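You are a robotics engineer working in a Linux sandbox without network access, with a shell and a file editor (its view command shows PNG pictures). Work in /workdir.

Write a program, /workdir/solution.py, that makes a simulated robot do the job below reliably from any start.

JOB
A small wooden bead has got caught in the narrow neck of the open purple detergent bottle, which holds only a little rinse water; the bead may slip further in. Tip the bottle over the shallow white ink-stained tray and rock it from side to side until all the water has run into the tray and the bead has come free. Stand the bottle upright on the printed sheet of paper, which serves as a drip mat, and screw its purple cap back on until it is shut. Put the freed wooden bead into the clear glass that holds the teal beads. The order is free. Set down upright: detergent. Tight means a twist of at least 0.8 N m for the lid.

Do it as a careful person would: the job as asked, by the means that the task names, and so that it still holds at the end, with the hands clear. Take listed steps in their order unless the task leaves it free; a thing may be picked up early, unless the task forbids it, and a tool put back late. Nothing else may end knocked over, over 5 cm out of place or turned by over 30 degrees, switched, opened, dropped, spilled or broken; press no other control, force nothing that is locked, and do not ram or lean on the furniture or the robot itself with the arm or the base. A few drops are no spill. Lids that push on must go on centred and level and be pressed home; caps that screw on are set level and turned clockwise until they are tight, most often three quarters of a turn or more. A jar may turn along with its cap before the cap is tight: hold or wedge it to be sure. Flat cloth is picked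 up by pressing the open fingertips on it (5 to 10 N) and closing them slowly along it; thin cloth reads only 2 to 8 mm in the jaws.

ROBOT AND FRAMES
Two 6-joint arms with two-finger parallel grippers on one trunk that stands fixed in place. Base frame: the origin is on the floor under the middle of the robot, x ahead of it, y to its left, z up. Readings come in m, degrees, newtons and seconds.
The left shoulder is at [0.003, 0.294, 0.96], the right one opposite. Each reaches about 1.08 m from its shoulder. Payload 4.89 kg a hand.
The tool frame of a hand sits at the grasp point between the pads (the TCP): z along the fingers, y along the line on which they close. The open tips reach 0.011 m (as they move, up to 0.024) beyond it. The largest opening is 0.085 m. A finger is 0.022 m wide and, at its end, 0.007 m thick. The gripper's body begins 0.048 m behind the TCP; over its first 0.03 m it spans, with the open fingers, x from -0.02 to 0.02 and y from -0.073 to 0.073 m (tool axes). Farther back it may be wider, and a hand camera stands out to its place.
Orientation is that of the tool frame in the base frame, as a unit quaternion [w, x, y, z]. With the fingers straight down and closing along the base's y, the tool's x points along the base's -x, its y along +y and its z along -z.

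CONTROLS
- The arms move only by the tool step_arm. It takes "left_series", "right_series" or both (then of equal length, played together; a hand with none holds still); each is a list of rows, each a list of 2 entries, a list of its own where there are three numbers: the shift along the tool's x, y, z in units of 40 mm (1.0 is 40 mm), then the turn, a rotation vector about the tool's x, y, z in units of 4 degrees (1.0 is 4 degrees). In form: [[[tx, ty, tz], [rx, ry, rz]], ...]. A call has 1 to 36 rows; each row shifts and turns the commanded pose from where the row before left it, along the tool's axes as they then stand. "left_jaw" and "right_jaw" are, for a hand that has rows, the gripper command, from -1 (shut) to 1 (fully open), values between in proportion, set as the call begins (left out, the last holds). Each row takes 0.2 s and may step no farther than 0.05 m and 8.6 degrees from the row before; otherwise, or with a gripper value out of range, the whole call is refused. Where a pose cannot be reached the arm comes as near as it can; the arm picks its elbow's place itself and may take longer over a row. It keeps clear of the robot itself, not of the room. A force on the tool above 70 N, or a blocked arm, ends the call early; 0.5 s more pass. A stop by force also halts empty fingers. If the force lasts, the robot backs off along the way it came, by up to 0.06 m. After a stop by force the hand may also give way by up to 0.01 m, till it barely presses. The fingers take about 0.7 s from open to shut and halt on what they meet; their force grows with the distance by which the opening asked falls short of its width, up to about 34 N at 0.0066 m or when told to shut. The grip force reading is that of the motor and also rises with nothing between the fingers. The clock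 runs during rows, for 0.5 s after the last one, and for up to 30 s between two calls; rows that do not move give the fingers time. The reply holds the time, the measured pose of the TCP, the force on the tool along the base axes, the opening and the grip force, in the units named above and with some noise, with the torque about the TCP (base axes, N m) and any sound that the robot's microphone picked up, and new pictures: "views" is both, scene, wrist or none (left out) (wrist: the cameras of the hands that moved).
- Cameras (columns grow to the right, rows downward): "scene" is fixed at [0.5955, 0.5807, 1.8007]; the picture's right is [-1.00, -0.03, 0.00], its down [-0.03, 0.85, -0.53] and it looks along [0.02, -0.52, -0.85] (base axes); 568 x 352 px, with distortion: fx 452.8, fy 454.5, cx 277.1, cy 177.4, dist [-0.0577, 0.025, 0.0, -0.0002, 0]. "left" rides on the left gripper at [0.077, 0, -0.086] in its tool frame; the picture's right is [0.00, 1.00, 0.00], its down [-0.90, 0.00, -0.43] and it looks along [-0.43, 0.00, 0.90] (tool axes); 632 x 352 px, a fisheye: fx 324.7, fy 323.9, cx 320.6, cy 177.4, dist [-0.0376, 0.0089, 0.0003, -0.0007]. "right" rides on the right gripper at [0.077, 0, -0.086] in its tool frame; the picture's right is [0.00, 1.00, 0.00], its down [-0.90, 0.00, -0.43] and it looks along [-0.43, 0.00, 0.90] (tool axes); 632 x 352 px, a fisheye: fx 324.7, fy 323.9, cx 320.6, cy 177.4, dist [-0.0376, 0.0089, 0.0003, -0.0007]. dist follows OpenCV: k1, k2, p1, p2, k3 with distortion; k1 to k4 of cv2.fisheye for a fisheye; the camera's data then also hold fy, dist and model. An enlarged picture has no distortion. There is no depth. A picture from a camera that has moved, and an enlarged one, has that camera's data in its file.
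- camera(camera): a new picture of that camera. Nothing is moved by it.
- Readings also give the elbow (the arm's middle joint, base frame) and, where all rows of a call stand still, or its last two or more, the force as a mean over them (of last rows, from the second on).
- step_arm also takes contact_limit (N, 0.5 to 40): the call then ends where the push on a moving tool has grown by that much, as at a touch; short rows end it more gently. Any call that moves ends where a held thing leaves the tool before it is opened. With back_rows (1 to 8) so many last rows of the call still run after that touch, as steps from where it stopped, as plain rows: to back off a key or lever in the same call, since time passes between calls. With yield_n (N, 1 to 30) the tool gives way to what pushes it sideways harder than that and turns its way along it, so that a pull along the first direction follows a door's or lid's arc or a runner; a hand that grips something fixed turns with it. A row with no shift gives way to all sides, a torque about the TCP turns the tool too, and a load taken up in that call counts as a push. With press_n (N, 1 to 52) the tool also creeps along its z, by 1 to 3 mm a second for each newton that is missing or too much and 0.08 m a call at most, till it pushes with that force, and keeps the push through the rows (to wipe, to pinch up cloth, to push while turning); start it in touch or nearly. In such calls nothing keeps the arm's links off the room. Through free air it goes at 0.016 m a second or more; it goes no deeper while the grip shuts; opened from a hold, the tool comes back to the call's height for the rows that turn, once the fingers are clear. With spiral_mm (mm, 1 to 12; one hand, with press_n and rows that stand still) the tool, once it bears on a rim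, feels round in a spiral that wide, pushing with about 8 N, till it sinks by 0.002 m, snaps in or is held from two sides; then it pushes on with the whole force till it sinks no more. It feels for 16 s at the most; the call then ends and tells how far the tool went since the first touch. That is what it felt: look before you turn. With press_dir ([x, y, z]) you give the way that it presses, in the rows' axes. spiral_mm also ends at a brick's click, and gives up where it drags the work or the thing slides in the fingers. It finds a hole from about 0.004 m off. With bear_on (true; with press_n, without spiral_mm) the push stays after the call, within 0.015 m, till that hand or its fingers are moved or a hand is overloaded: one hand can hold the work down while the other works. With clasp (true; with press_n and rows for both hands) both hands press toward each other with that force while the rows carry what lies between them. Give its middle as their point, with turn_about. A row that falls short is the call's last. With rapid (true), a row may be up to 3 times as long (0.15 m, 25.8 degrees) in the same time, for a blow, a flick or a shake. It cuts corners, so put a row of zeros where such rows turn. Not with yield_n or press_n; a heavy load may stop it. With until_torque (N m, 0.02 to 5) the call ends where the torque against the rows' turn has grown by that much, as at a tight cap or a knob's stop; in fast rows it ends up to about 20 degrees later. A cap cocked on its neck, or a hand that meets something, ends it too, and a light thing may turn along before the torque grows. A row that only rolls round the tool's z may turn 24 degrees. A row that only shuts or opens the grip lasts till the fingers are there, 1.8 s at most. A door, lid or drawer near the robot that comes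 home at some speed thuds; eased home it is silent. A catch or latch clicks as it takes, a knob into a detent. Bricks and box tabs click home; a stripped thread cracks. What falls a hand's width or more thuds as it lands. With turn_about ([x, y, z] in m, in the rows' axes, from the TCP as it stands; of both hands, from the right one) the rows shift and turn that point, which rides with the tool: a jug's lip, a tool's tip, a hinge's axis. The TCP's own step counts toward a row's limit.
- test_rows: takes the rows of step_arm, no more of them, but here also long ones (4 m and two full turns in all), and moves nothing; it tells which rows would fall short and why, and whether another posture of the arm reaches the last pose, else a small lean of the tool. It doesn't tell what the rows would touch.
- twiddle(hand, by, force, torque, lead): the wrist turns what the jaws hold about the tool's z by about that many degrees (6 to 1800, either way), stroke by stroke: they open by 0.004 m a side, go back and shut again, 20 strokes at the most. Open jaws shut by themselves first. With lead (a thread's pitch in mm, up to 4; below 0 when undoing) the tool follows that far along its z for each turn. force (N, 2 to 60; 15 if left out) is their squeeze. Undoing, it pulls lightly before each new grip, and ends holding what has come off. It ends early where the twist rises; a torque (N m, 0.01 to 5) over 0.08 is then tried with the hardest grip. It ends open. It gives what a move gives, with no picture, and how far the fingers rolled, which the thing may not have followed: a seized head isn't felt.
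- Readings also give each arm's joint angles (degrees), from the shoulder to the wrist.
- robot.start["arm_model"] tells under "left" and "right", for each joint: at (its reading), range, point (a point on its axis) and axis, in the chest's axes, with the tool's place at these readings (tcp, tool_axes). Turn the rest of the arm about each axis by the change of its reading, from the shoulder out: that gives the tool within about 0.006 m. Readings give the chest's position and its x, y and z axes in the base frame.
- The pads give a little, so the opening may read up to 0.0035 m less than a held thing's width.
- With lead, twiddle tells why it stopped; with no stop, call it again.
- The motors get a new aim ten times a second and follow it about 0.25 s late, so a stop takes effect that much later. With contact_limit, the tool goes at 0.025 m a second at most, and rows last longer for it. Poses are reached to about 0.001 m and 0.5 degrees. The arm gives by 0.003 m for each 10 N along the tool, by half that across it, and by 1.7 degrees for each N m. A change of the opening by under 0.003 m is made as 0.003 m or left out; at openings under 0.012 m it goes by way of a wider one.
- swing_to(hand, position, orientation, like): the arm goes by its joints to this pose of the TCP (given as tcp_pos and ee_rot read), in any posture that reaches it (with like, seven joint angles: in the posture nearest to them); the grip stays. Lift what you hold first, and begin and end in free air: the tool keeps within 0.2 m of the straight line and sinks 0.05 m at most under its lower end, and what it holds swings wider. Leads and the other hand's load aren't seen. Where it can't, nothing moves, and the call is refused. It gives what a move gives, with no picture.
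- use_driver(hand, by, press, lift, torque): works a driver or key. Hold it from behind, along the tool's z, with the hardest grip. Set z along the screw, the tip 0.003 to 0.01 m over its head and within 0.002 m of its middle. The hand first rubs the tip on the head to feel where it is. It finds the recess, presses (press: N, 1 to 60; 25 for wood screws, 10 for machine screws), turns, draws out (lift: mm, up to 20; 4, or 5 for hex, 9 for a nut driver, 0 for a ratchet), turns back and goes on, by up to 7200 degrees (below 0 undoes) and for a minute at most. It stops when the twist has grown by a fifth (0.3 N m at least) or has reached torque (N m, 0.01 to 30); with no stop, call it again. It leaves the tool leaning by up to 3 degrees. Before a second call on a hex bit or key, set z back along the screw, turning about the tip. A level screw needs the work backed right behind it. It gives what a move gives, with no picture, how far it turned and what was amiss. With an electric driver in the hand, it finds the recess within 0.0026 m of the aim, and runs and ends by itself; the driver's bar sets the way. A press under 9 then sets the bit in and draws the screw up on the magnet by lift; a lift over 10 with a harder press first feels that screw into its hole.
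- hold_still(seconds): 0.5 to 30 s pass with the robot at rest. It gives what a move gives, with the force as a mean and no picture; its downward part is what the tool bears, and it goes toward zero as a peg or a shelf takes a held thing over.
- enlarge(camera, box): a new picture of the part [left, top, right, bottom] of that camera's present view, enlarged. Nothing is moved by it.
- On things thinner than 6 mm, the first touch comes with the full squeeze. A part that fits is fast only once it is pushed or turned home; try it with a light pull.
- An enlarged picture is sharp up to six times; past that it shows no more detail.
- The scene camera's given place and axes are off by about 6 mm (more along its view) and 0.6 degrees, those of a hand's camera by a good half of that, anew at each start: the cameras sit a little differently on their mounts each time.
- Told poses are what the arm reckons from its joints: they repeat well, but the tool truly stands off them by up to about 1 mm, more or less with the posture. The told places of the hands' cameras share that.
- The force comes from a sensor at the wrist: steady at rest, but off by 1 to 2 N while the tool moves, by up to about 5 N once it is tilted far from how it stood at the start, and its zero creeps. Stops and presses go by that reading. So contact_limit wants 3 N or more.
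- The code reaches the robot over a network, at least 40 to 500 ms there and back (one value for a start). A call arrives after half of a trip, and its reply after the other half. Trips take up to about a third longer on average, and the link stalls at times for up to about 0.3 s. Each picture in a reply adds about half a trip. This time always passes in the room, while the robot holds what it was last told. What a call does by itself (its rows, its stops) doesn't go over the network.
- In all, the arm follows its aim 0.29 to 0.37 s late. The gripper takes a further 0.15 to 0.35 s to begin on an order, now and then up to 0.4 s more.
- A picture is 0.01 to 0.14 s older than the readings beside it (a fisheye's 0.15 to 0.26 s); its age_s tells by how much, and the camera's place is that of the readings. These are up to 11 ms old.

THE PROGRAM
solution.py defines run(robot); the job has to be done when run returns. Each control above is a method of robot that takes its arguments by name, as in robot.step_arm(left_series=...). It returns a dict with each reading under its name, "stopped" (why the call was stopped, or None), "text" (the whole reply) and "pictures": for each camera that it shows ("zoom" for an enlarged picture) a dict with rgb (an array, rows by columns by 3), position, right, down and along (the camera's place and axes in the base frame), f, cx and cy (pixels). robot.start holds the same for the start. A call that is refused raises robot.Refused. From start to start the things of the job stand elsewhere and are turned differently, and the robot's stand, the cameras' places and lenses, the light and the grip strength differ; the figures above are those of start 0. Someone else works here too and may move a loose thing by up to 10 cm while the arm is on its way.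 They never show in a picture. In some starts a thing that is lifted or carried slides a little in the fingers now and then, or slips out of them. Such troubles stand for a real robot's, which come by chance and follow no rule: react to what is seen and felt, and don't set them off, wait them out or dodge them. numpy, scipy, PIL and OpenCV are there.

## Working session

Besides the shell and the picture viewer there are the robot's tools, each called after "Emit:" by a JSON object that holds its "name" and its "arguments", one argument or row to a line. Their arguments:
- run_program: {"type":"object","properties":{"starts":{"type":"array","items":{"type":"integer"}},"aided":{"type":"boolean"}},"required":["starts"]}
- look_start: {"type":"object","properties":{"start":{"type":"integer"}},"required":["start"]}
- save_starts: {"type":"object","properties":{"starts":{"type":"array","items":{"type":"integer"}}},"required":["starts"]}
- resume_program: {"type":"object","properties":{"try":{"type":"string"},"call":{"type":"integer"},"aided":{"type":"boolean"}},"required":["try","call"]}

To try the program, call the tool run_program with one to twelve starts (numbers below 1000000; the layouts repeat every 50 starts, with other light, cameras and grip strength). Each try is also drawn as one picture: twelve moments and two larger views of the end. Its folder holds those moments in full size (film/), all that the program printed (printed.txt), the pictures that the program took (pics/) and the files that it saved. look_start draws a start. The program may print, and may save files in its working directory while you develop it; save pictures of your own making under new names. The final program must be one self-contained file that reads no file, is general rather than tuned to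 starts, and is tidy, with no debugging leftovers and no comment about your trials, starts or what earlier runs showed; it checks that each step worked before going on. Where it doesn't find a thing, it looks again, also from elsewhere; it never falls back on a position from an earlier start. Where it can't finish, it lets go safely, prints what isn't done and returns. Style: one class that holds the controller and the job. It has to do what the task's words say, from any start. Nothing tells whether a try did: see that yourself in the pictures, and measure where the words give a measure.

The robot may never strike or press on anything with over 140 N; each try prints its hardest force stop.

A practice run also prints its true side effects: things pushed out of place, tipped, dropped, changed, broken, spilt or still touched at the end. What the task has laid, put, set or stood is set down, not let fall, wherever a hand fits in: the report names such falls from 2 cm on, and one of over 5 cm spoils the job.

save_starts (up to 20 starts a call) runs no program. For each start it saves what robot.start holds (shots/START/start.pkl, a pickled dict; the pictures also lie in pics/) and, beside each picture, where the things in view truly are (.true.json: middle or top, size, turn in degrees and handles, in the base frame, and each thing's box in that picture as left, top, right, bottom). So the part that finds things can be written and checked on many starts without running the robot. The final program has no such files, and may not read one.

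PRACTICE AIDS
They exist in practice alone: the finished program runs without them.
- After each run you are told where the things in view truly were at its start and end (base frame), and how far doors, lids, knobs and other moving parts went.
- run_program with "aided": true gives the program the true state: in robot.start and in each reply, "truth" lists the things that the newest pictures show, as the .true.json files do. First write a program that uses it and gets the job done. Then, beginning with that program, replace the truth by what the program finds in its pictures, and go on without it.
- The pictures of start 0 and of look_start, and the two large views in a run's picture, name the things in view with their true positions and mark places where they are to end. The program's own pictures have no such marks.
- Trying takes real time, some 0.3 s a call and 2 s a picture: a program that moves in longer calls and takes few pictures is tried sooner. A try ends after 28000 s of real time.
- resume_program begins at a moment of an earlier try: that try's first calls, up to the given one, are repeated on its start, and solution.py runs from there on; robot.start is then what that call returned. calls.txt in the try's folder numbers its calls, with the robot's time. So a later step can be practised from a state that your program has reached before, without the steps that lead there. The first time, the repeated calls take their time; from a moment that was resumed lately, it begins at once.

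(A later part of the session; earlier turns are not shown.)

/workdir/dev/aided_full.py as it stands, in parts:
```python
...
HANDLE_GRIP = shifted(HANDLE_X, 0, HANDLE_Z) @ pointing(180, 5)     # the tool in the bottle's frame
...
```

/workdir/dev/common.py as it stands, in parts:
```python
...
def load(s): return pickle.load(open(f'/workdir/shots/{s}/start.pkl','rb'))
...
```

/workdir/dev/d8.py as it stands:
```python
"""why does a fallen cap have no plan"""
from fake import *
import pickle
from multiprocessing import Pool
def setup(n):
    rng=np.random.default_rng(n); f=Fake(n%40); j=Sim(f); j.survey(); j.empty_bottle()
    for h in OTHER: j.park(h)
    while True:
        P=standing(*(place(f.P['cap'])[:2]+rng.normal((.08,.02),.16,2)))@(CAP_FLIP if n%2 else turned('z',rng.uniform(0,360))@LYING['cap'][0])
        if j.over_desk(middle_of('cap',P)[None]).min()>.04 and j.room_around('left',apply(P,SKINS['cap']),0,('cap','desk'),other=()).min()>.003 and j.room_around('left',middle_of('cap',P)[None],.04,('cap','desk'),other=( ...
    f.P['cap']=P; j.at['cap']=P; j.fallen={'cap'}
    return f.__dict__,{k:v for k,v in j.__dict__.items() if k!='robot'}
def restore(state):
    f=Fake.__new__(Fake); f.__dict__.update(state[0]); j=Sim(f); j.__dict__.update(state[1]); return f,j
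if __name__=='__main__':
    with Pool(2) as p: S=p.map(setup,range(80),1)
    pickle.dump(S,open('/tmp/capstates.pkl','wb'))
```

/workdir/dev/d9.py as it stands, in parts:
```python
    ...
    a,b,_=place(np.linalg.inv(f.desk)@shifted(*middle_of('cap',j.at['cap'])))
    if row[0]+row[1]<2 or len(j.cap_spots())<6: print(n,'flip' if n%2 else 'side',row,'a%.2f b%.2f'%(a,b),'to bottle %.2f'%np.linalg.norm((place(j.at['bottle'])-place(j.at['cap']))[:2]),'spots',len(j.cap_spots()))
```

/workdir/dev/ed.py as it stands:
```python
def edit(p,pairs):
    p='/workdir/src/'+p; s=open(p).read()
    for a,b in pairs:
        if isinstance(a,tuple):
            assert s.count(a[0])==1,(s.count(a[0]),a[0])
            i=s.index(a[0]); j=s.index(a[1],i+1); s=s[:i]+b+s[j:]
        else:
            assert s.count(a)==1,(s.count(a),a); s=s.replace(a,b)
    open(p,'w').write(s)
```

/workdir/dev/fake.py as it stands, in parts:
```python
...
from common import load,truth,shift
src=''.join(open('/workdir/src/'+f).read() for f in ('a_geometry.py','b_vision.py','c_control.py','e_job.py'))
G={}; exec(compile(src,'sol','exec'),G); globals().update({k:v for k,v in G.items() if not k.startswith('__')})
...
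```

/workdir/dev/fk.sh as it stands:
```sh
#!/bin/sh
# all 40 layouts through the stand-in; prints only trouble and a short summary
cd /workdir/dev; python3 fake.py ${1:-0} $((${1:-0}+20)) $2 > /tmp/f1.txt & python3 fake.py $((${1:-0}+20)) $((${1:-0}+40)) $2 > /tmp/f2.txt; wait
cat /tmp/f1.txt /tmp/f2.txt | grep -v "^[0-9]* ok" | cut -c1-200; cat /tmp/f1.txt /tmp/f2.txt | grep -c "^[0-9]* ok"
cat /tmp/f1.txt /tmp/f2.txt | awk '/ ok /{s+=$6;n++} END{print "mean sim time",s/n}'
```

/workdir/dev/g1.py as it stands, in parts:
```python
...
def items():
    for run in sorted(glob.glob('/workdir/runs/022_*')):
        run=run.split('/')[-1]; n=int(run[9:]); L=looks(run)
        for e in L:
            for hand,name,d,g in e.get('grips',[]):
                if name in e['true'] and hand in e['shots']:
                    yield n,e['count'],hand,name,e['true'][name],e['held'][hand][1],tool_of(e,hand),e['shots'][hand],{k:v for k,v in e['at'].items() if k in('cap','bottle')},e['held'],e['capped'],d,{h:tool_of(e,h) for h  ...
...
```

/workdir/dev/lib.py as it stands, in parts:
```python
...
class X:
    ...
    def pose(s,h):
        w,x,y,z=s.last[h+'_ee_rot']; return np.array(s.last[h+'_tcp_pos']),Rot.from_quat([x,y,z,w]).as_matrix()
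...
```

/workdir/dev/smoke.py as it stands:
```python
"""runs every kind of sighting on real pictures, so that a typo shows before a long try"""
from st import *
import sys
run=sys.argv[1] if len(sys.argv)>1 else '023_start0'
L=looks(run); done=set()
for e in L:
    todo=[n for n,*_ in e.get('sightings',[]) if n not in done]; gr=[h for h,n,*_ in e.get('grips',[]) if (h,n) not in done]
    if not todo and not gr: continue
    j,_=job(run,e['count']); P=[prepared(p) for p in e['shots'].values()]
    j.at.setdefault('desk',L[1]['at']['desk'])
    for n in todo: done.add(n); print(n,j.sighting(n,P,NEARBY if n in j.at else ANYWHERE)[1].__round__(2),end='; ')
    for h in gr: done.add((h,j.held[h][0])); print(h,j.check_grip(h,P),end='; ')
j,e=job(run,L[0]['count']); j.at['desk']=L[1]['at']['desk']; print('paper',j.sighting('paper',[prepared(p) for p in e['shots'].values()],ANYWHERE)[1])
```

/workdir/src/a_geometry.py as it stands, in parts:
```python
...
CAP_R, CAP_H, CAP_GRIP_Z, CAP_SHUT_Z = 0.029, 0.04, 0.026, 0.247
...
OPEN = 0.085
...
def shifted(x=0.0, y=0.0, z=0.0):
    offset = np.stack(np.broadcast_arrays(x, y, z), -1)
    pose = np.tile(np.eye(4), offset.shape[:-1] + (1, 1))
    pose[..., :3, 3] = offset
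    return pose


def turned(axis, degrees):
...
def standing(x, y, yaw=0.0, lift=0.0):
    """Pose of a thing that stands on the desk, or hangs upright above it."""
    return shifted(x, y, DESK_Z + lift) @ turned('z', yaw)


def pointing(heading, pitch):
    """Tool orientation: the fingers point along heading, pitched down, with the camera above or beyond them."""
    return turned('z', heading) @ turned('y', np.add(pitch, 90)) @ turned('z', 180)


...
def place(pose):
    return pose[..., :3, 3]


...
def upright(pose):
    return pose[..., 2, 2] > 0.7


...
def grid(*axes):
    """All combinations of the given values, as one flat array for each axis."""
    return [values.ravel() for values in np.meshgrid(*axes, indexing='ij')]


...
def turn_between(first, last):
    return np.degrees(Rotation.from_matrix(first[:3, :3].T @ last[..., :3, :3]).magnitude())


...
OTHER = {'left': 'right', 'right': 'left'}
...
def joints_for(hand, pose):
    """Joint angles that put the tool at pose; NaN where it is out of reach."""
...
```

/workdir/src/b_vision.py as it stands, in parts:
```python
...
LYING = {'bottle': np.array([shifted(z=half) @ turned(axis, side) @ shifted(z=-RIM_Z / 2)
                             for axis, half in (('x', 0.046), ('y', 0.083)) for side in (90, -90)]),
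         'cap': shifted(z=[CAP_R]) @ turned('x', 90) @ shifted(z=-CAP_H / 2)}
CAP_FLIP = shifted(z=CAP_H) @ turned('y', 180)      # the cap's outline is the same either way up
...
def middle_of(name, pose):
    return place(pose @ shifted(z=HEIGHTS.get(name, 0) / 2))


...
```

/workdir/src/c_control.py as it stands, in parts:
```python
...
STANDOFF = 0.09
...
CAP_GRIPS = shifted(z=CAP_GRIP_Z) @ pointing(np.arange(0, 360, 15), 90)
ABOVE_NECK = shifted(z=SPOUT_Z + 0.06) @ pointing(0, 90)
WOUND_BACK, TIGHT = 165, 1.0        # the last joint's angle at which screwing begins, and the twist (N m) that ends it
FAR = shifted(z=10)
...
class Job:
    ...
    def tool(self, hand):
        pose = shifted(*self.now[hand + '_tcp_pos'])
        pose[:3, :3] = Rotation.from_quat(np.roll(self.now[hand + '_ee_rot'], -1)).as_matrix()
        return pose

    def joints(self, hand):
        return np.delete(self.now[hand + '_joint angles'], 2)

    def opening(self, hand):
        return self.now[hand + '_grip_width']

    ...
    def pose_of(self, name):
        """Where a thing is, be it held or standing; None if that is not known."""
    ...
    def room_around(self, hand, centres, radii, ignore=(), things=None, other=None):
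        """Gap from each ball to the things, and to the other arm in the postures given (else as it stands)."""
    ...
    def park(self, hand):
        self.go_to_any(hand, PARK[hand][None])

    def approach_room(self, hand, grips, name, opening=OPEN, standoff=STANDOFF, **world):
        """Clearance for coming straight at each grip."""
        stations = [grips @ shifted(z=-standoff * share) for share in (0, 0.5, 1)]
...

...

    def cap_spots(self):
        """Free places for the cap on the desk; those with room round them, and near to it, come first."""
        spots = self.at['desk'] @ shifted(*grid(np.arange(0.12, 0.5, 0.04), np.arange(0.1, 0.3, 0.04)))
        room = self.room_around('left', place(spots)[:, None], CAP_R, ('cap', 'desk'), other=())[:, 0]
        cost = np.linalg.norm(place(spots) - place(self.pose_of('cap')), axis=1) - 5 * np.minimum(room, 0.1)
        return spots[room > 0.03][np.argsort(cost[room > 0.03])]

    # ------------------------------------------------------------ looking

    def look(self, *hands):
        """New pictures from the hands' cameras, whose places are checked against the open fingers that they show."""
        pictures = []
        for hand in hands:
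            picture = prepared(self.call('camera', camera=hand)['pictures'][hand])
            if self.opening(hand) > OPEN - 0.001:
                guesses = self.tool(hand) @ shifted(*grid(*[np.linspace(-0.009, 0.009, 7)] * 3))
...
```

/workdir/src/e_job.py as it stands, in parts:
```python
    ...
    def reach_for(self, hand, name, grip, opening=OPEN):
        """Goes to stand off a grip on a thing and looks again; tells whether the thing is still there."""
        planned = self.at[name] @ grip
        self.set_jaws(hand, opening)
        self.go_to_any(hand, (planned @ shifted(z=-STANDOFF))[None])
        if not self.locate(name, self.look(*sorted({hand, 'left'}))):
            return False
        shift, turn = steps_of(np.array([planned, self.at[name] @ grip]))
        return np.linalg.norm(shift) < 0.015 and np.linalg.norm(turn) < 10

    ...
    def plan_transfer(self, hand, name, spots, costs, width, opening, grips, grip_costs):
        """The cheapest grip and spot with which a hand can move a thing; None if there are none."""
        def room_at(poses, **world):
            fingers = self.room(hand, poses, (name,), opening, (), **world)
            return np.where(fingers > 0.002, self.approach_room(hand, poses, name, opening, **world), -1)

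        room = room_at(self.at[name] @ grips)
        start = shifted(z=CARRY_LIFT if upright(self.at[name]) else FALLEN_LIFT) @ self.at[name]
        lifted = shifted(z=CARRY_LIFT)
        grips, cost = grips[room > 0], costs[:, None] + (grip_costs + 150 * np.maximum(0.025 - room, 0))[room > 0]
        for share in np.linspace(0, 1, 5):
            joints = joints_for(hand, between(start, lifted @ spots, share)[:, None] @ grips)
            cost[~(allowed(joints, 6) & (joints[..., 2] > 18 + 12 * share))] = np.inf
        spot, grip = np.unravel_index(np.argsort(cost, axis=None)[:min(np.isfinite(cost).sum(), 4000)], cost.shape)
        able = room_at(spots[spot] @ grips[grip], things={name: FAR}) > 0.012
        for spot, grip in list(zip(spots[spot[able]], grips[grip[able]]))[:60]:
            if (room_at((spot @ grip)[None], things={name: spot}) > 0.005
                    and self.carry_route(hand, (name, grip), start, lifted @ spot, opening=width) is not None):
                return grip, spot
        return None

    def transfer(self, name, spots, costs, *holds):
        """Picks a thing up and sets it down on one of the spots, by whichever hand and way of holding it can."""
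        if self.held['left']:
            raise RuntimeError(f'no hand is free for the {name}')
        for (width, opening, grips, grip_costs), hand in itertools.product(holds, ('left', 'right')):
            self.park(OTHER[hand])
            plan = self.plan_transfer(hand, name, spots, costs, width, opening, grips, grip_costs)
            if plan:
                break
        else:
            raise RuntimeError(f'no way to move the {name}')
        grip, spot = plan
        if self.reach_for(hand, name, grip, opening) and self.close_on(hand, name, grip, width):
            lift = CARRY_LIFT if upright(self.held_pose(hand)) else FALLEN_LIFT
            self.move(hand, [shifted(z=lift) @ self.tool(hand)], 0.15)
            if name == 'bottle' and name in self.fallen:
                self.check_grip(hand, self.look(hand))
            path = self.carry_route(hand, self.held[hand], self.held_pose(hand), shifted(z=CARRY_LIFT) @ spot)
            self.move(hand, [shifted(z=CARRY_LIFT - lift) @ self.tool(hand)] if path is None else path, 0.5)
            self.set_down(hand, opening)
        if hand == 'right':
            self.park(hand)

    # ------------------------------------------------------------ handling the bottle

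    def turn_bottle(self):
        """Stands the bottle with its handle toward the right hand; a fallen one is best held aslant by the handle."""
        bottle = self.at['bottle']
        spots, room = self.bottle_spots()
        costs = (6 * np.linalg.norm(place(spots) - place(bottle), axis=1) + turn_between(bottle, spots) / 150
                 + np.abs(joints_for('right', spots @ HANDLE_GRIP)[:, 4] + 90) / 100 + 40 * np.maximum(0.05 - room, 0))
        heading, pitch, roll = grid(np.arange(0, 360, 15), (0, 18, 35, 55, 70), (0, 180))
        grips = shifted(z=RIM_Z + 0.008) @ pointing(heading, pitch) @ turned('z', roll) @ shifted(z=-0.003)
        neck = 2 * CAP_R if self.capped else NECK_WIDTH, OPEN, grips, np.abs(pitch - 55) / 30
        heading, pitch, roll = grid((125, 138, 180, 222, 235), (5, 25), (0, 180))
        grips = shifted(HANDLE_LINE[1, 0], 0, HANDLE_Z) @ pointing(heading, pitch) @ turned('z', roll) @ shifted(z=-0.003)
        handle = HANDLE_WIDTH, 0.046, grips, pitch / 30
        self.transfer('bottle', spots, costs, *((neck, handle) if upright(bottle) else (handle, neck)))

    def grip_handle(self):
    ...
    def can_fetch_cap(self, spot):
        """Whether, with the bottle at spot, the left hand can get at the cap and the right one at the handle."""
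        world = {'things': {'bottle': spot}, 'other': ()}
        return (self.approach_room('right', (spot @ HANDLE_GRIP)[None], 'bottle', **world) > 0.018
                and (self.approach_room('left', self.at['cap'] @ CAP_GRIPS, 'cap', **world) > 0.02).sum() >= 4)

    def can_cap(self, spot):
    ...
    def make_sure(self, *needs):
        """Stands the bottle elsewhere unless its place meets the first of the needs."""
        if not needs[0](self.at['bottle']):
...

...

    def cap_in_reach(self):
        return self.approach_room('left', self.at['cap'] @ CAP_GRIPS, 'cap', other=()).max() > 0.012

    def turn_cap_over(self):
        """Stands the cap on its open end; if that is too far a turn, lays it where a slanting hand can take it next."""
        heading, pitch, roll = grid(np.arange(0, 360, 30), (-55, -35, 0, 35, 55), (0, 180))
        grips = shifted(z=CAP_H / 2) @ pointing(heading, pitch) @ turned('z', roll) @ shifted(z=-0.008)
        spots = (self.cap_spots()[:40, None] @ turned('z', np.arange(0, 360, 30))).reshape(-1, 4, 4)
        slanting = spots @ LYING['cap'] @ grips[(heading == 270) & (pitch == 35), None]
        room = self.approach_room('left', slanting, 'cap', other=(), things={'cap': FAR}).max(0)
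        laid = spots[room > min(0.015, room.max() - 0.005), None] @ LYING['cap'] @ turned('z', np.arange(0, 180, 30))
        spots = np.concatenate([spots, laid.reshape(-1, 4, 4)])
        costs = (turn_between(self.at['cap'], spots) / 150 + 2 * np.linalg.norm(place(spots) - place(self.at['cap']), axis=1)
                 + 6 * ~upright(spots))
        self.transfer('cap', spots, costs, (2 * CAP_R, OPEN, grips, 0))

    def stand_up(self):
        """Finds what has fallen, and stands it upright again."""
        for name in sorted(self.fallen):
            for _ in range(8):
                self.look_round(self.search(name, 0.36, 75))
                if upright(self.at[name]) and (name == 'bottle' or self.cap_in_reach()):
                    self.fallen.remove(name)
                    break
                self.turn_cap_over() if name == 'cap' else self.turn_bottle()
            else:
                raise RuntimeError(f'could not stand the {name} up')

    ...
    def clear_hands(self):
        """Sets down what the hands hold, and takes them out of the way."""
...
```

```bash
cd /workdir/dev; export OMP_NUM_THREADS=1 OPENBLAS_NUM_THREADS=1; python3 - <<'E'
from ed import edit
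edit('c_control.py',[
(("    def cap_spots(self):","    # ------------------------------------------------------------ looking"),'''    def cap_spots(self):
        """Free places for the cap in the left hand's reach; those with room round them, and near to it, come first."""
        spots = self.at['desk'] @ shifted(*grid(np.arange(0.08, 0.7, 0.04), np.arange(0.08, 0.34, 0.04)))
        room = self.room_around('left', place(spots)[:, None], CAP_R, ('cap', 'desk'), other=())[:, 0]
        cost = np.linalg.norm(place(spots) - place(self.pose_of('cap')), axis=1) - 5 * np.minimum(room, 0.1)
        fit = (room > 0.02) & (joints_for('left', spots @ CAP_GRIPS[0] @ shifted(z=-STANDOFF))[:, 2] > 30)
        return spots[fit][np.argsort(cost[fit])]

'''),
("ABOVE_NECK = ","""CAP_SLANTS = np.array([shifted(z=CAP_H / 2) @ pointing(heading, pitch) @ turned('z', roll) @ shifted(z=-0.008)
                       for heading in range(270, 630, 30) for pitch in (35, 55, 0, -35, -55) for roll in (0, 180)])
ABOVE_NECK = """)])
edit('e_job.py',[
(("    def turn_cap_over(self):","    def stand_up"),'''    def frees_cap(self, spot):
        """Whether, with the bottle at spot, the hands can get at the fallen cap nearly as well as without it."""
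        free = [np.sum([self.approach_room(hand, self.at['cap'] @ CAP_SLANTS, 'cap', other=(), things={'bottle': pose}) > 0.015
                        for hand in OTHER]) for pose in (spot, FAR)]
        return free[0] >= 0.9 * free[1] and np.linalg.norm(place(spot) - place(self.at['bottle'])) > 0.1

    def turn_cap_over(self):
        """Stands the cap on its open end; if that is too far a turn, lays it where a slanting hand can take it next."""
        spots = (self.cap_spots()[:48, None] @ turned('z', np.arange(0, 360, 30))).reshape(-1, 4, 4)
        room = self.approach_room('left', spots @ LYING['cap'] @ CAP_SLANTS[:2, None], 'cap', other=(), things={'cap': FAR})
        laid = spots[room.max(0) > 0.015, None] @ LYING['cap'] @ turned('z', np.arange(0, 180, 30))
        spots = np.concatenate([spots, laid.reshape(-1, 4, 4)])
        costs = (turn_between(self.at['cap'], spots) / 150 + 2 * np.linalg.norm(place(spots) - place(self.at['cap']), axis=1)
                 + 6 * ~upright(spots))
        if not self.transfer('cap', spots, costs, (2 * CAP_R, OPEN, CAP_SLANTS, 0)):
            self.make_sure(self.frees_cap)

'''),
('''        """Picks a thing up and sets it down on one of the spots, by whichever hand and way of holding it can."""''',
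 '''        """Tries to move a thing to one of the spots, by whichever hand and way of holding; tells if there was a way."""'''),
('''            raise RuntimeError(f'no way to move the {name}')
''','''            return False
'''),
('''        if hand == 'right':
            self.park(hand)
''','''        if hand == 'right':
            self.park(hand)
        return True
'''),
('''        self.transfer('bottle', spots, costs, *((neck, handle) if upright(bottle) else (handle, neck)))
''','''        if not self.transfer('bottle', spots, costs, *((neck, handle) if upright(bottle) else (handle, neck))):
            raise RuntimeError('no way to move the bottle')
'''),
])
E
cat > d10.py <<'E'
from d8 import *
S=pickle.load(open('/tmp/capstates.pkl','rb'))
def one(n):
    f,j=restore(S[n]); log=[]; t0=time.time(); P=f.P['cap']
    def sight(nm,pictures,reach,old=j.sighting):
        if nm!='cap': return old(nm,pictures,reach)
        Q=f.P['cap']; m=middle_of('cap',Q)
        p=standing(*m[:2]) if abs(Q[2,2])>.7 else standing(*m[:2],np.degrees(np.arctan2(Q[1,2],Q[0,2]))%180+90)@LYING['cap'][0]
        return (p@CAP_FLIP if p[:3,2]@Q[:3,2]<-.5 else p),1
    j.sighting=sight; fn=j.plan_transfer; sb=j.stand_bottle
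    def g(*a):
        r=fn(*a); log.append(a[0][0]+(('%d%s'%(np.degrees(np.arcsin(-r[0][2,2])),'U' if upright(r[1]) else 'L')) if r else '-')); return r
    j.plan_transfer=g; j.stand_bottle=lambda *a:(log.append('B'),sb(*a))
    for k in range(2):
        try: j.clear_hands(); j.stand_up(); res='ok' if upright(f.P['cap']) else 'WRONG'; break
        except RuntimeError as e: res=str(e)
        except Exception as e: res='CRASH '+repr(e)+' '+'/'.join(f.name for f in traceback.extract_tb(e.__traceback__)[1:]); break
    a,b,_=place(np.linalg.inv(f.desk)@P@shifted(z=.02))
    return n,res,','.join(log[:14]),'a%.2f b%.2f'%(a,b),round(time.time()-t0)
if __name__=='__main__':
    with Pool(2) as p: R=p.map(one,[int(a) for a in sys.argv[1:]] or range(60),1)
    for r in R:
        if r[1]!='ok': print(r)
    print(sum(r[1]=='ok' for r in R),'of',len(R),'cpu',max(r[4] for r in R),' '.join('%d:%s'%(r[0],r[2]) for r in R if r[1]=='ok'))
E
time python3 d10.py
```

```text
(0, 'the left arm has no clear way', 'l-35L,l-35L', 'a0.59 b0.14', 2)
(1, "CRASH KeyError('bottle') stand_up/turn_cap_over/make_sure/<lambda>/stand_bottle/carry_to_any/<genexpr>/<genexpr>/frees_cap", 'l-,r-,B', 'a0.61 b0.29', 2)
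(3, "CRASH KeyError('bottle') stand_up/turn_cap_over/make_sure/<lambda>/stand_bottle/carry_to_any/<genexpr>/<genexpr>/frees_cap", 'l-,r-,B', 'a1.08 b0.08', 0)
(5, "CRASH KeyError('bottle') stand_up/turn_cap_over/make_sure/<lambda>/stand_bottle/carry_to_any/<genexpr>/<genexpr>/frees_cap", 'l-,r-,B', 'a0.68 b0.28', 2)
(7, "CRASH KeyError('bottle') stand_up/turn_cap_over/make_sure/<lambda>/stand_bottle/carry_to_any/<genexpr>/<genexpr>/frees_cap", 'l-,r-,B', 'a0.53 b0.17', 1)
(10, "CRASH KeyError('bottle') stand_up/turn_cap_over/make_sure/<lambda>/stand_bottle/carry_to_any/<genexpr>/<genexpr>/frees_cap", 'l-,r-,B', 'a0.62 b0.14', 1)
(12, "CRASH KeyError('bottle') stand_up/turn_cap_over/make_sure/<lambda>/stand_bottle/carry_to_any/<genexpr>/<genexpr>/frees_cap", 'l-,r-,B', 'a0.68 b0.25', 5)
(13, "CRASH KeyError('bottle') stand_up/turn_cap_over/make_sure/<lambda>/stand_bottle/carry_to_any/<genexpr>/<genexpr>/frees_cap", 'l-,r-,B', 'a0.66 b0.26', 2)
(17, "CRASH KeyError('bottle') stand_up/turn_cap_over/make_sure/<lambda>/stand_bottle/carry_to_any/<genexpr>/<genexpr>/frees_cap", 'l-,r-,B', 'a0.65 b0.30', 2)
(22, "CRASH KeyError('bottle') stand_up/turn_cap_over/make_sure/<lambda>/stand_bottle/carry_to_any/<genexpr>/<genexpr>/frees_cap", 'l-,r-,B', 'a0.33 b0.23', 2)
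(23, "CRASH KeyError('bottle') stand_up/turn_cap_over/make_sure/<lambda>/stand_bottle/carry_to_any/<genexpr>/<genexpr>/frees_cap", 'l-,r-,B', 'a0.60 b0.23', 1)
(24, "CRASH KeyError('bottle') stand_up/turn_cap_over/make_sure/<lambda>/stand_bottle/carry_to_any/<genexpr>/<genexpr>/frees_cap", 'l-,r-,B', 'a0.67 b0.33', 1)
(25, 'could not stand the cap up', 'l-55L,l35U,l55U,l55U,l55U,l55U,l55U,l55U,l55U,l55U,l55U,l55U,l55U,l55U', 'a0.60 b0.18', 24)
(26, "CRASH KeyError('bottle') stand_up/turn_cap_over/make_sure/<lambda>/stand_bottle/carry_to_any/<genexpr>/<genexpr>/frees_cap", 'l-,r-,B', 'a0.59 b0.10', 1)
(32, "CRASH KeyError('bottle') stand_up/turn_cap_over/make_sure/<lambda>/stand_bottle/carry_to_any/<genexpr>/<genexpr>/frees_cap", 'l-,r-,B', 'a0.58 b0.33', 2)
(33, 'could not stand the cap up', 'l-55L,l55U,l55U,l55U,l55U,l55U,l55U,l55U,l55U,l55U,l55U,l55U,l55U,l55U', 'a0.67 b0.12', 25)
(36, 'could not stand the cap up', 'l0L,l35U,l55U,l55U,l55U,l55U,l55U,l55U,l55U,l55U,l55U,l55U,l55U,l55U', 'a0.41 b0.24', 24)
(38, "CRASH KeyError('bottle') stand_up/turn_cap_over/make_sure/<lambda>/stand_bottle/carry_to_any/<genexpr>/<genexpr>/frees_cap", 'l-,r-,B', 'a0.71 b0.32', 1)
(40, "CRASH KeyError('bottle') stand_up/turn_cap_over/make_sure/<lambda>/stand_bottle/carry_to_any/<genexpr>/<genexpr>/frees_cap", 'l-,r-,B', 'a0.76 b0.11', 1)
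(44, "CRASH KeyError('bottle') stand_up/turn_cap_over/make_sure/<lambda>/stand_bottle/carry_to_any/<genexpr>/<genexpr>/frees_cap", 'l-,r-,B', 'a0.71 b0.32', 1)
(46, "CRASH KeyError('bottle') stand_up/turn_cap_over/make_sure/<lambda>/stand_bottle/carry_to_any/<genexpr>/<genexpr>/frees_cap", 'l-,r-,B', 'a0.78 b0.09', 4)
(48, "CRASH KeyError('bottle') stand_up/turn_cap_over/make_sure/<lambda>/stand_bottle/carry_to_any/<genexpr>/<genexpr>/frees_cap", 'l-,r-,B', 'a0.70 b0.32', 1)
(50, "CRASH KeyError('bottle') stand_up/turn_cap_over/make_sure/<lambda>/stand_bottle/carry_to_any/<genexpr>/<genexpr>/frees_cap", 'l-,r-,B', 'a0.67 b0.14', 1)
(53, 'could not stand the cap up', 'l-35L,l55U,l55U,l55U,l55U,l55U,l55U,l55U,l55U,l55U,l55U,l55U,l55U,l55U', 'a0.66 b0.06', 27)
(54, "CRASH KeyError('bottle') stand_up/turn_cap_over/make_sure/<lambda>/stand_bottle/carry_to_any/<genexpr>/<genexpr>/frees_cap", 'l-,r-,B', 'a0.82 b0.28', 1)
(55, "CRASH KeyError('bottle') stand_up/turn_cap_over/make_sure/<lambda>/stand_bottle/carry_to_any/<genexpr>/<genexpr>/frees_cap", 'l-,r-,B', 'a0.86 b0.18', 1)
(56, 'could not stand the cap up', 'l35U,l55U,l55U,l55U,l55U,l55U,l55U,l55U,l55U,l55U,l55U,l55U,l55U,l55U', 'a0.43 b0.08', 25)
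(59, "CRASH KeyError('bottle') stand_up/turn_cap_over/make_sure/<lambda>/stand_bottle/carry_to_any/<genexpr>/<genexpr>/frees_cap", 'l-,r-,B', 'a0.78 b0.36', 1)
32 of 60 cpu 27 2:l35U,l35U,l35U 4:l0L,l35U 6:l-35L,l35U 8:l35U 9:l-55L,l35U 11:l-35L,l55U 14:l-,r55U 15:l-55L,l35U 16:l-35L,l35U 18:l-35L,l-35L,l35U 19:l-55L,l35U 20:l-35L,l35U 21:l-55L,l35U 27:l-,r-35L,l35U 28:l-35L,l35U 29:l-55L,l35U 30:l55U 31:l-55L,l35U 34:l0L,l55U 35:l-55L,l35U 37:l-,r-35L,l35U 39:l-55L,l35U 41:l-55L,l35U 42:l-,r55U 43:l-55L,l35U 45:l-55L,l35U 47:l-55L,l35U 49:l-35L,l35U 51:l-35L,l55U 52:l-35L,l35U 57:l-55L,l35U 58:l0L,l35U
real	2m14.552s
user	4m17.049s
sys	0m7.084s
```

```bash
cd /workdir/dev; export OMP_NUM_THREADS=1 OPENBLAS_NUM_THREADS=1; python3 - <<'E'
from ed import edit
edit('e_job.py',[
(("    def cap_in_reach(self):","    def turn_cap_over"),'''    def ways_to_cap(self, grips, bottle, hands=('left',)):
        """How many of some grips on the cap are clear, with the bottle at a given pose."""
        return np.sum([self.approach_room(hand, self.at['cap'] @ grips, 'cap', other=(), things={'bottle': bottle}) > 0.018
                       for hand in hands])

    def free_cap(self):
        """Stands the bottle where it is not in the way to the fallen cap."""
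        before, most = self.at['bottle'], self.ways_to_cap(CAP_SLANTS, FAR, OTHER)
        if not most:
            raise RuntimeError('the cap lies out of reach')
        self.make_sure(lambda spot: np.linalg.norm(place(spot) - place(before)) > 0.15,
                       lambda spot: self.ways_to_cap(CAP_SLANTS, spot, OTHER) >= 0.9 * most)

'''),
("            self.make_sure(self.frees_cap)\n","            self.free_cap()\n"),
("(name == 'bottle' or self.cap_in_reach())","(name == 'bottle' or self.ways_to_cap(CAP_GRIPS, FAR) >= 4)"),
('''        world = {'things': {'bottle': spot}, 'other': ()}
        return (self.approach_room('right', (spot @ HANDLE_GRIP)[None], 'bottle', **world) > 0.018
                and (self.approach_room('left', self.at['cap'] @ CAP_GRIPS, 'cap', **world) > 0.02).sum() >= 4)
''','''        return (self.approach_room('right', (spot @ HANDLE_GRIP)[None], 'bottle', other=(), things={'bottle': spot}) > 0.018
                and self.ways_to_cap(CAP_GRIPS, spot) >= 4)
'''),
])
E
time python3 d10.py
```

```text
(0, 'the left arm has no clear way', 'l-35L,l-35L', 'a0.59 b0.14', 2)
(3, 'the cap lies out of reach', 'l-,r-,l-,r-', 'a1.08 b0.08', 0)
(24, 'the cap lies out of reach', 'l-,r-,l-,r-', 'a0.67 b0.33', 0)
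(38, 'the cap lies out of reach', 'l-,r-,l-,r-', 'a0.71 b0.32', 0)
(40, 'could not stand the cap up', 'l-,r-,B,l-,r-,B,l-,r-,B,l-,r-,B,l-,r-', 'a0.76 b0.11', 20)
(44, 'the cap lies out of reach', 'l-,r-,l-,r-', 'a0.71 b0.32', 0)
(48, 'the cap lies out of reach', 'l-,r-,l-,r-', 'a0.70 b0.32', 1)
(54, 'the cap lies out of reach', 'l-,r-,l-,r-', 'a0.82 b0.28', 0)
(55, 'the cap lies out of reach', 'l-,r-,l-,r-', 'a0.86 b0.18', 0)
(59, 'the cap lies out of reach', 'l-,r-,l-,r-', 'a0.78 b0.36', 0)
50 of 60 cpu 20 1:l-,r-,B,l-55L,l35U 2:l35U,l35U,l35U 4:l0L,l35U 5:l-,r-,B,l-55L,l35U 6:l-35L,l35U 7:l-,r-,B,l-55L,l35U 8:l35U 9:l-55L,l35U 10:l-,r-,B,l-35L,l35U 11:l-35L,l55U 12:l-,r-,B,l35U 13:l-,r-,B,l-55L,l35U 14:l-,r55U 15:l-55L,l35U 16:l-35L,l35U 17:l-,r-,B,l-55L,l35U 18:l-35L,l-35L,l35U 19:l-55L,l35U 20:l-35L,l35U 21:l-55L,l35U 22:l-,r-,B,l35U 23:l-,r-,B,l-55L,l35U 25:l-55L,l35U 26:l-,r-,B,l35U 27:l-,r-35L,l35U 28:l-35L,l35U 29:l-55L,l35U 30:l55U 31:l-55L,l35U 32:l-,r-,B,l-35L,l35U 33:l-55L,l55U 34:l0L,l55U 35:l-55L,l35U 36:l0L,l35U 37:l-,r-35L,l35U 39:l-55L,l35U 41:l-55L,l35U 42:l-,r55U 43:l-55L,l35U 45:l-55L,l35U 46:l-,r-,B,l-35L,l35U 47:l-55L,l35U 49:l-35L,l35U 50:l-,r-,B,l35U 51:l-35L,l55U 52:l-35L,l35U 53:l-35L,l55U 56:l35U 57:l-55L,l35U 58:l0L,l35U
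real	1m36.154s
user	3m4.024s
sys	0m5.017s
```

```bash
cd /workdir/dev; export OMP_NUM_THREADS=1 OPENBLAS_NUM_THREADS=1; cat > d11.py <<'E'
from d8 import *
np.set_printoptions(suppress=True,precision=3,linewidth=190)
S=pickle.load(open('/tmp/capstates.pkl','rb'))
f,j=restore(S[0]); g=j.go_to_any
def go(hand,poses,cost=0.):
    try: return g(hand,poses,cost)
    except RuntimeError:
        print(hand,len(poses),'from',j.joints(hand),'to',joints_for(hand,poses[0]),j.room(hand,poses[:1]),j.room(hand,j.tool(hand)[None]),j.opening(hand),{k:place(v) for k,v in j.at.items()}); traceback.print_stack(limit=5); raise
j.go_to_any=go
try: j.stand_up()
except RuntimeError as e: print(e)
E
python3 d11.py
```

```text
left 1 from [ 13.949  38.613  68.884 129.732  68.568 138.209] to [ 14.006  57.317  59.02  134.953  59.812 -56.181] [0.002] [0.08] 0.085 {'robot': array([0., 0., 0.]), 'desk': array([0.341, 0.225, 0.74 ]), 'furniture': array([0.341, 0.225, 0.74 ]), 'cap': array([ 0.852, -0.074,  0.769]), 'tray': array([0.811, 0.227, 0.74 ]), 'glass': array([0.484, 0.202, 0.74 ]), 'bottle': array([0.681, 0.338, 0.74 ]), 'bead': array([0.809, 0.213, 0.753])}
the left arm has no clear way  File "sol", line 1449, in stand_up
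  File "sol", line 1438, in turn_cap_over
  File "sol", line 979, in transfer
  File "sol", line 897, in reach_for
  File "/workdir/dev/d11.py", line 8, in go
    print(hand,len(poses),'from',j.joints(hand),'to',joints_for(hand,poses[0]),j.room(hand,poses[:1]),j.room(hand,j.tool(hand)[None]),j.opening(hand),{k:place(v) for k,v in j.at.items()}); traceback.print_stack(limit=5); raise
```

```bash
cd /workdir/dev; export OMP_NUM_THREADS=1 OPENBLAS_NUM_THREADS=1; python3 - <<'E'
from ed import edit
edit('e_job.py',[("""        grips, cost = grips[room > 0], costs[:, None] + (grip_costs + 150 * np.maximum(0.025 - room, 0))[room > 0]
""","""        grips, cost = grips[room > 0.004], costs[:, None] + (grip_costs + 150 * np.maximum(0.025 - room, 0))[room > 0.004]
""")])
E
python3 d10.py 0 2 40; sh fk.sh; python3 fall.py bottle 40 pour | cut -c1-250; cd ..; sh src/dev.sh; cd dev; python3 smoke.py | tail -3
```

```text
(40, 'could not stand the cap up', 'l-,r-,B,l-,r-,B,l-,r-,B,l-,r-,B,l-,r-', 'a0.76 b0.11', 19)
2 of 3 cpu 19 0:l-,r-,B,l-35L,l35U 2:l35U,l35U,l35U
40
mean sim time 318.85
40 of 40 cpu 5 lH-,rH-,l55 lH24 lH24 lH24 lH24 lH24 lH24 lH-,rH-,l35 lH-,rH-,l55 lH24 lH-,rH-,l35 lH-,rH-,l55 lH24 lH24 lH24 lH24 lH-,rH-,l35 lH24 lH-,rH-,l55 lH-,rH-,l35 lH-,rH-,l35 lH24 lH-,rH-,l55 lH24 lH-,rH-,l35 lH5 lH24 lH-,rH-,l35 lH-,rH-,l55 
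bottle 0.74; cap 0.83; tray 0.55; glass 0.67; right True; bead 0.91; left True; paper 0.6736223
```

Emit:
{"name": "run_program", "arguments": {
  "starts": [127,130,131,132,133,134,135,136,137,138,139,100],
  "aided": true
}}

```text
start 127: the program ran to its end; ended at 557 s after 223 calls; force stops 0; side effects: none; picture: runs/042_start127/film.png
truly, at the start (base frame, m): laundry detergent middle [0.923, 0.062, 0.881], turned -72.0 degrees; mixing tray middle [0.625, 0.39, 0.748], turned -108.0 degrees; paper sheet middle [1.011, -0.212, 0.74], its own corners [[0.835, -0.222, 0.74], [0.977, -0.385, 0.74], [1.187, -0.202, 0.74], [1.046, -0.039, 0.74]], 100% lying open; wooden bead middle [0.92, 0.072, 0.99], turned -163.0 degrees; bead jar middle [0.524, 0.248, 0.786], turned -102.0 degrees
truly, at the end (base frame, m): laundry detergent middle [1.005, -0.212, 0.882], turned -144.0 degrees; mixing tray middle [0.625, 0.39, 0.748], turned -108.0 degrees; paper sheet middle [1.012, -0.212, 0.74], its own corners [[0.836, -0.221, 0.74], [0.977, -0.385, 0.74], [1.188, -0.202, 0.74], [1.047, -0.039, 0.74]], 100% lying open; wooden bead middle [0.529, 0.255, 0.766], turned -142.0 degrees; bead jar middle [0.524, 0.248, 0.786], turned -102.0 degrees
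truly, parts that move: paper suitcase left clasp turns from 0 (shut) to 80 (open) degrees: 0 at the start, 0 to 0 on the way, 0 at the end
Trouble in emptying the bottle into the tray: the left arm was stopped (stopped in row 16 (left hand): the held thing left the tool; the commanded pose is now the measured one).
Trouble in emptying the bottle into the tray: the left arm was stopped (fell short).
Trouble in emptying the bottle into the tray: the left arm was stopped (fell short).
Trouble in screwing the cap on: the left arm was stopped (stopped in row 8 (left hand): the held thing left the tool; the commanded pose is now the measured one).

start 130: the program ran to its end; ended at 399 s after 144 calls; force stops 0; side effects: wood bead is still touched; picture: runs/042_start130/film.png
truly, at the start (base frame, m): laundry detergent middle [0.833, 0.047, 0.881], turned 149.0 degrees; mixing tray middle [0.68, 0.214, 0.748], turned 149.0 degrees; paper sheet middle [1.011, -0.212, 0.74], its own corners [[0.835, -0.222, 0.74], [0.977, -0.385, 0.74], [1.187, -0.202, 0.74], [1.046, -0.039, 0.74]], 100% lying open; wooden bead middle [0.841, 0.041, 0.99], turned 58.0 degrees; bead jar middle [0.528, 0.147, 0.786], turned -41.0 degrees
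truly, at the end (base frame, m): laundry detergent middle [1.01, -0.215, 0.882], turned -140.0 degrees; mixing tray middle [0.68, 0.214, 0.748], turned 149.0 degrees; paper sheet middle [1.012, -0.211, 0.74], its own corners [[0.836, -0.221, 0.74], [0.978, -0.384, 0.74], [1.189, -0.202, 0.74], [1.047, -0.038, 0.74]], 100% lying open; wooden bead middle [0.677, 0.207, 0.752], turned -15.0 degrees; bead jar middle [0.528, 0.147, 0.786], turned -41.0 degrees; keepsake box middle [0.82, 0.594, 0.79], turned -42.0 degrees; keepsake box lid middle [0.82, 0.594, 0.828], turned -42.0 degrees
truly, parts that move: paper suitcase lid turns from 0 (shut) to 100 (open) degrees: -0 at the start, -0 to -0 on the way, -0 at the end
solution.py:1624: RuntimeWarning: invalid value encountered in arcsin
  self.say('pinch', holds, (1000 * place(np.linalg.inv(self.at['tray']) @ self.at['bead'])).round()[:2], 'over', round(1000 * self.over_foot(self.tool('left')), 1), 'w', self.opening('left'), 'pitch', round(np.degrees(np.arcsin(-self.tool('left')[2, 2]))))
CRASH ValueError('cannot convert float NaN to integer')

start 131: the program ran to its end; ended at 369 s after 150 calls; force stops 0; side effects: none; picture: runs/042_start131/film.png
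truly, at the start (base frame, m): laundry detergent middle [0.827, 0.153, 0.881], turned -92.0 degrees; mixing tray middle [0.544, 0.138, 0.748], turned -85.0 degrees; paper sheet middle [1.011, -0.212, 0.74], its own corners [[0.835, -0.222, 0.74], [0.977, -0.385, 0.74], [1.187, -0.202, 0.74], [1.046, -0.039, 0.74]], 100% lying open; wooden bead middle [0.828, 0.163, 0.99], turned 178.0 degrees; bead jar middle [0.461, 0.26, 0.786], turned -131.0 degrees
truly, at the end (base frame, m): laundry detergent middle [1.005, -0.217, 0.882], turned -139.0 degrees; mixing tray middle [0.544, 0.138, 0.748], turned -86.0 degrees; paper sheet middle [1.009, -0.214, 0.74], its own corners [[0.832, -0.223, 0.74], [0.974, -0.387, 0.74], [1.185, -0.204, 0.74], [1.044, -0.041, 0.74]], 100% lying open; wooden bead middle [0.463, 0.268, 0.766], turned 108.0 degrees; bead jar middle [0.461, 0.26, 0.786], turned -131.0 degrees

start 132: the program ran to its end; ended at 378 s after 152 calls; force stops 0; side effects: none; picture: runs/042_start132/film.png
truly, at the start (base frame, m): laundry detergent middle [0.834, -0.149, 0.881], turned -90.0 degrees; mixing tray middle [0.701, 0.115, 0.748], turned -34.0 degrees; paper sheet middle [1.047, -0.247, 0.74], its own corners [[0.87, -0.258, 0.74], [1.012, -0.421, 0.74], [1.223, -0.237, 0.74], [1.081, -0.074, 0.74]], 100% lying open; wooden bead middle [0.834, -0.139, 0.99], turned -180.0 degrees; bead jar middle [0.629, 0.418, 0.786], turned -101.0 degrees
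truly, at the end (base frame, m): laundry detergent middle [1.042, -0.251, 0.882], turned -139.0 degrees; mixing tray middle [0.701, 0.115, 0.748], turned -34.0 degrees; paper sheet middle [1.046, -0.248, 0.74], its own corners [[0.87, -0.257, 0.74], [1.012, -0.421, 0.74], [1.222, -0.238, 0.74], [1.081, -0.075, 0.74]], 100% lying open; wooden bead middle [0.63, 0.414, 0.767], turned -19.0 degrees; bead jar middle [0.629, 0.418, 0.786], turned -101.0 degrees; cassette tape middle [0.332, 0.573, 0.765], turned -33.0 degrees

start 133: the program ran to its end; ended at 404 s after 154 calls; force stops 0; side effects: none; picture: runs/042_start133/film.png
truly, at the start (base frame, m): laundry detergent middle [0.943, -0.026, 0.881], turned 17.0 degrees; mixing tray middle [0.738, 0.287, 0.748], turned -163.0 degrees; paper sheet middle [1.047, -0.247, 0.74], its own corners [[0.87, -0.258, 0.74], [1.012, -0.421, 0.74], [1.223, -0.237, 0.74], [1.081, -0.074, 0.74]], 100% lying open; wooden bead middle [0.933, -0.029, 0.99], turned -73.0 degrees; bead jar middle [0.432, 0.326, 0.786], turned 29.0 degrees
truly, at the end (base frame, m): laundry detergent middle [1.047, -0.245, 0.882], turned -142.0 degrees; mixing tray middle [0.738, 0.287, 0.748], turned -163.0 degrees; paper sheet middle [1.047, -0.247, 0.74], its own corners [[0.871, -0.257, 0.74], [1.012, -0.42, 0.74], [1.223, -0.238, 0.74], [1.082, -0.074, 0.74]], 100% lying open; wooden bead middle [0.453, 0.32, 0.766], turned 154.0 degrees; bead jar middle [0.432, 0.326, 0.786], turned 29.0 degrees; cassette tape middle [0.332, 0.573, 0.765], turned -33.0 degrees

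start 134: the program ran to its end; ended at 331 s after 135 calls; force stops 0; side effects: none; picture: runs/042_start134/film.png
truly, at the start (base frame, m): laundry detergent middle [0.829, -0.049, 0.881], turned -163.0 degrees; mixing tray middle [0.633, 0.09, 0.748], turned -114.0 degrees; paper sheet middle [1.011, -0.212, 0.74], its own corners [[0.835, -0.222, 0.74], [0.977, -0.385, 0.74], [1.187, -0.202, 0.74], [1.046, -0.039, 0.74]], 100% lying open; wooden bead middle [0.838, -0.047, 0.99], turned 107.0 degrees; bead jar middle [0.691, 0.261, 0.786], turned 21.0 degrees
truly, at the end (base frame, m): laundry detergent middle [0.995, -0.226, 0.882], turned -138.0 degrees; mixing tray middle [0.633, 0.09, 0.748], turned -114.0 degrees; paper sheet middle [1.012, -0.211, 0.74], its own corners [[0.836, -0.222, 0.74], [0.978, -0.384, 0.74], [1.188, -0.201, 0.74], [1.046, -0.038, 0.74]], 100% lying open; wooden bead middle [0.691, 0.243, 0.767], turned 150.0 degrees; bead jar middle [0.691, 0.261, 0.786], turned 21.0 degrees

start 135: the program ran to its end; ended at 411 s after 154 calls; force stops 0; side effects: none; picture: runs/042_start135/film.png
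truly, at the start (base frame, m): laundry detergent middle [0.89, -0.104, 0.881], turned -58.0 degrees; mixing tray middle [0.728, 0.278, 0.748], turned 135.0 degrees; paper sheet middle [1.047, -0.247, 0.74], its own corners [[0.87, -0.258, 0.74], [1.012, -0.421, 0.74], [1.223, -0.237, 0.74], [1.081, -0.074, 0.74]], 100% lying open; wooden bead middle [0.885, -0.095, 0.99], turned -148.0 degrees; bead jar middle [0.528, 0.26, 0.786], turned -93.0 degrees
truly, at the end (base frame, m): laundry detergent middle [1.04, -0.246, 0.882], turned -140.0 degrees; mixing tray middle [0.728, 0.278, 0.748], turned 135.0 degrees; paper sheet middle [1.048, -0.247, 0.74], its own corners [[0.872, -0.256, 0.74], [1.013, -0.419, 0.74], [1.224, -0.237, 0.74], [1.083, -0.074, 0.74]], 100% lying open; wooden bead middle [0.518, 0.259, 0.766], turned 50.0 degrees; bead jar middle [0.527, 0.26, 0.786], turned -93.0 degrees; cassette tape middle [0.332, 0.573, 0.765], turned -33.0 degrees

start 136: the program ran to its end; ended at 491 s after 180 calls; force stops 0; side effects: none; picture: runs/042_start136/film.png
truly, at the start (base frame, m): laundry detergent middle [0.937, 0.032, 0.881], turned -119.0 degrees; mixing tray middle [0.724, 0.334, 0.748], turned 101.0 degrees; paper sheet middle [1.011, -0.212, 0.74], its own corners [[0.835, -0.222, 0.74], [0.977, -0.385, 0.74], [1.187, -0.202, 0.74], [1.046, -0.039, 0.74]], 100% lying open; wooden bead middle [0.942, 0.041, 0.99], turned 151.0 degrees; bead jar middle [0.357, 0.32, 0.786], turned -151.0 degrees
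truly, at the end (base frame, m): laundry detergent middle [1.013, -0.227, 0.882], turned -123.0 degrees; mixing tray middle [0.724, 0.334, 0.748], turned 101.0 degrees; paper sheet middle [1.024, -0.198, 0.74], its own corners [[0.848, -0.216, 0.74], [0.997, -0.373, 0.74], [1.199, -0.18, 0.74], [1.051, -0.024, 0.74]], 100% lying open; wooden bead middle [0.375, 0.32, 0.767], turned 141.0 degrees; bead jar middle [0.357, 0.32, 0.786], turned -151.0 degrees
Trouble in screwing the cap on: the left arm was stopped (stopped in row 10 (left hand): the held thing left the tool; the commanded pose is now the measured one).

start 137: the program ran to its end; ended at 420 s after 154 calls; force stops 0; side effects: none; picture: runs/042_start137/film.png
truly, at the start (base frame, m): laundry detergent middle [0.82, -0.053, 0.881], turned 23.0 degrees; mixing tray middle [0.689, 0.367, 0.748], turned -163.0 degrees; paper sheet middle [1.011, -0.212, 0.74], its own corners [[0.835, -0.222, 0.74], [0.977, -0.385, 0.74], [1.187, -0.202, 0.74], [1.046, -0.039, 0.74]], 100% lying open; wooden bead middle [0.81, -0.057, 0.99], turned -67.0 degrees; bead jar middle [0.525, 0.26, 0.786], turned 104.0 degrees
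truly, at the end (base frame, m): laundry detergent middle [1.003, -0.219, 0.882], turned -139.0 degrees; mixing tray middle [0.689, 0.367, 0.748], turned -163.0 degrees; paper sheet middle [1.013, -0.211, 0.74], its own corners [[0.837, -0.219, 0.74], [0.977, -0.384, 0.74], [1.189, -0.202, 0.74], [1.049, -0.038, 0.74]], 100% lying open; wooden bead middle [0.533, 0.267, 0.765], turned 84.0 degrees; bead jar middle [0.525, 0.26, 0.786], turned 104.0 degrees

start 138: the program ran to its end; ended at 397 s after 151 calls; force stops 0; side effects: none; picture: runs/042_start138/film.png
truly, at the start (base frame, m): laundry detergent middle [0.904, -0.008, 0.881], turned 158.0 degrees; mixing tray middle [0.638, 0.081, 0.748], turned 50.0 degrees; paper sheet middle [1.011, -0.212, 0.74], its own corners [[0.835, -0.222, 0.74], [0.977, -0.385, 0.74], [1.187, -0.202, 0.74], [1.046, -0.039, 0.74]], 100% lying open; wooden bead middle [0.913, -0.012, 0.99], turned 68.0 degrees; bead jar middle [0.528, 0.257, 0.786], turned -16.0 degrees
truly, at the end (base frame, m): laundry detergent middle [1.018, -0.207, 0.882], turned -141.0 degrees; mixing tray middle [0.638, 0.081, 0.748], turned 50.0 degrees; paper sheet middle [1.011, -0.212, 0.74], its own corners [[0.835, -0.221, 0.74], [0.976, -0.385, 0.74], [1.187, -0.202, 0.74], [1.046, -0.039, 0.74]], 100% lying open; wooden bead middle [0.532, 0.253, 0.767], turned -67.0 degrees; bead jar middle [0.528, 0.257, 0.786], turned -16.0 degrees

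start 139: the program ran to its end; ended at 417 s after 151 calls; force stops 0; side effects: none; picture: runs/042_start139/film.png
truly, at the start (base frame, m): laundry detergent middle [0.933, 0.059, 0.881], turned 26.0 degrees; mixing tray middle [0.759, 0.247, 0.748], turned 158.0 degrees; paper sheet middle [1.011, -0.212, 0.74], its own corners [[0.835, -0.222, 0.74], [0.977, -0.385, 0.74], [1.187, -0.202, 0.74], [1.046, -0.039, 0.74]], 100% lying open; wooden bead middle [0.924, 0.055, 0.99], turned -64.0 degrees; bead jar middle [0.517, 0.268, 0.786], turned 137.0 degrees
truly, at the end (base frame, m): laundry detergent middle [1.009, -0.209, 0.882], turned -140.0 degrees; mixing tray middle [0.76, 0.247, 0.748], turned 158.0 degrees; paper sheet middle [1.011, -0.212, 0.74], its own corners [[0.835, -0.222, 0.74], [0.976, -0.385, 0.74], [1.187, -0.203, 0.74], [1.046, -0.039, 0.74]], 100% lying open; wooden bead middle [0.507, 0.258, 0.766], turned 174.0 degrees; bead jar middle [0.517, 0.268, 0.786], turned 137.0 degrees

start 100: the program ran to its end; ended at 416 s after 152 calls; force stops 0; side effects: none; picture: runs/042_start100/film.png
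truly, at the start (base frame, m): laundry detergent middle [0.942, 0.075, 0.881], turned 33.0 degrees; mixing tray middle [0.811, 0.227, 0.748], turned -144.0 degrees; paper sheet middle [1.082, -0.283, 0.74], its own corners [[0.906, -0.293, 0.74], [1.047, -0.456, 0.74], [1.258, -0.273, 0.74], [1.116, -0.11, 0.74]], 100% lying open; wooden bead middle [0.933, 0.069, 0.99], turned -57.0 degrees; bead jar middle [0.484, 0.202, 0.786], turned 44.0 degrees
truly, at the end (base frame, m): laundry detergent middle [1.089, -0.286, 0.882], turned -151.0 degrees; mixing tray middle [0.811, 0.227, 0.748], turned -144.0 degrees; paper sheet middle [1.082, -0.283, 0.74], its own corners [[0.906, -0.293, 0.74], [1.048, -0.456, 0.74], [1.259, -0.273, 0.74], [1.117, -0.11, 0.74]], 100% lying open; wooden bead middle [0.493, 0.198, 0.766], turned -103.0 degrees; bead jar middle [0.484, 0.202, 0.786], turned 44.0 degrees; cassette tape middle [0.368, 0.537, 0.765], turned -33.0 degrees
```

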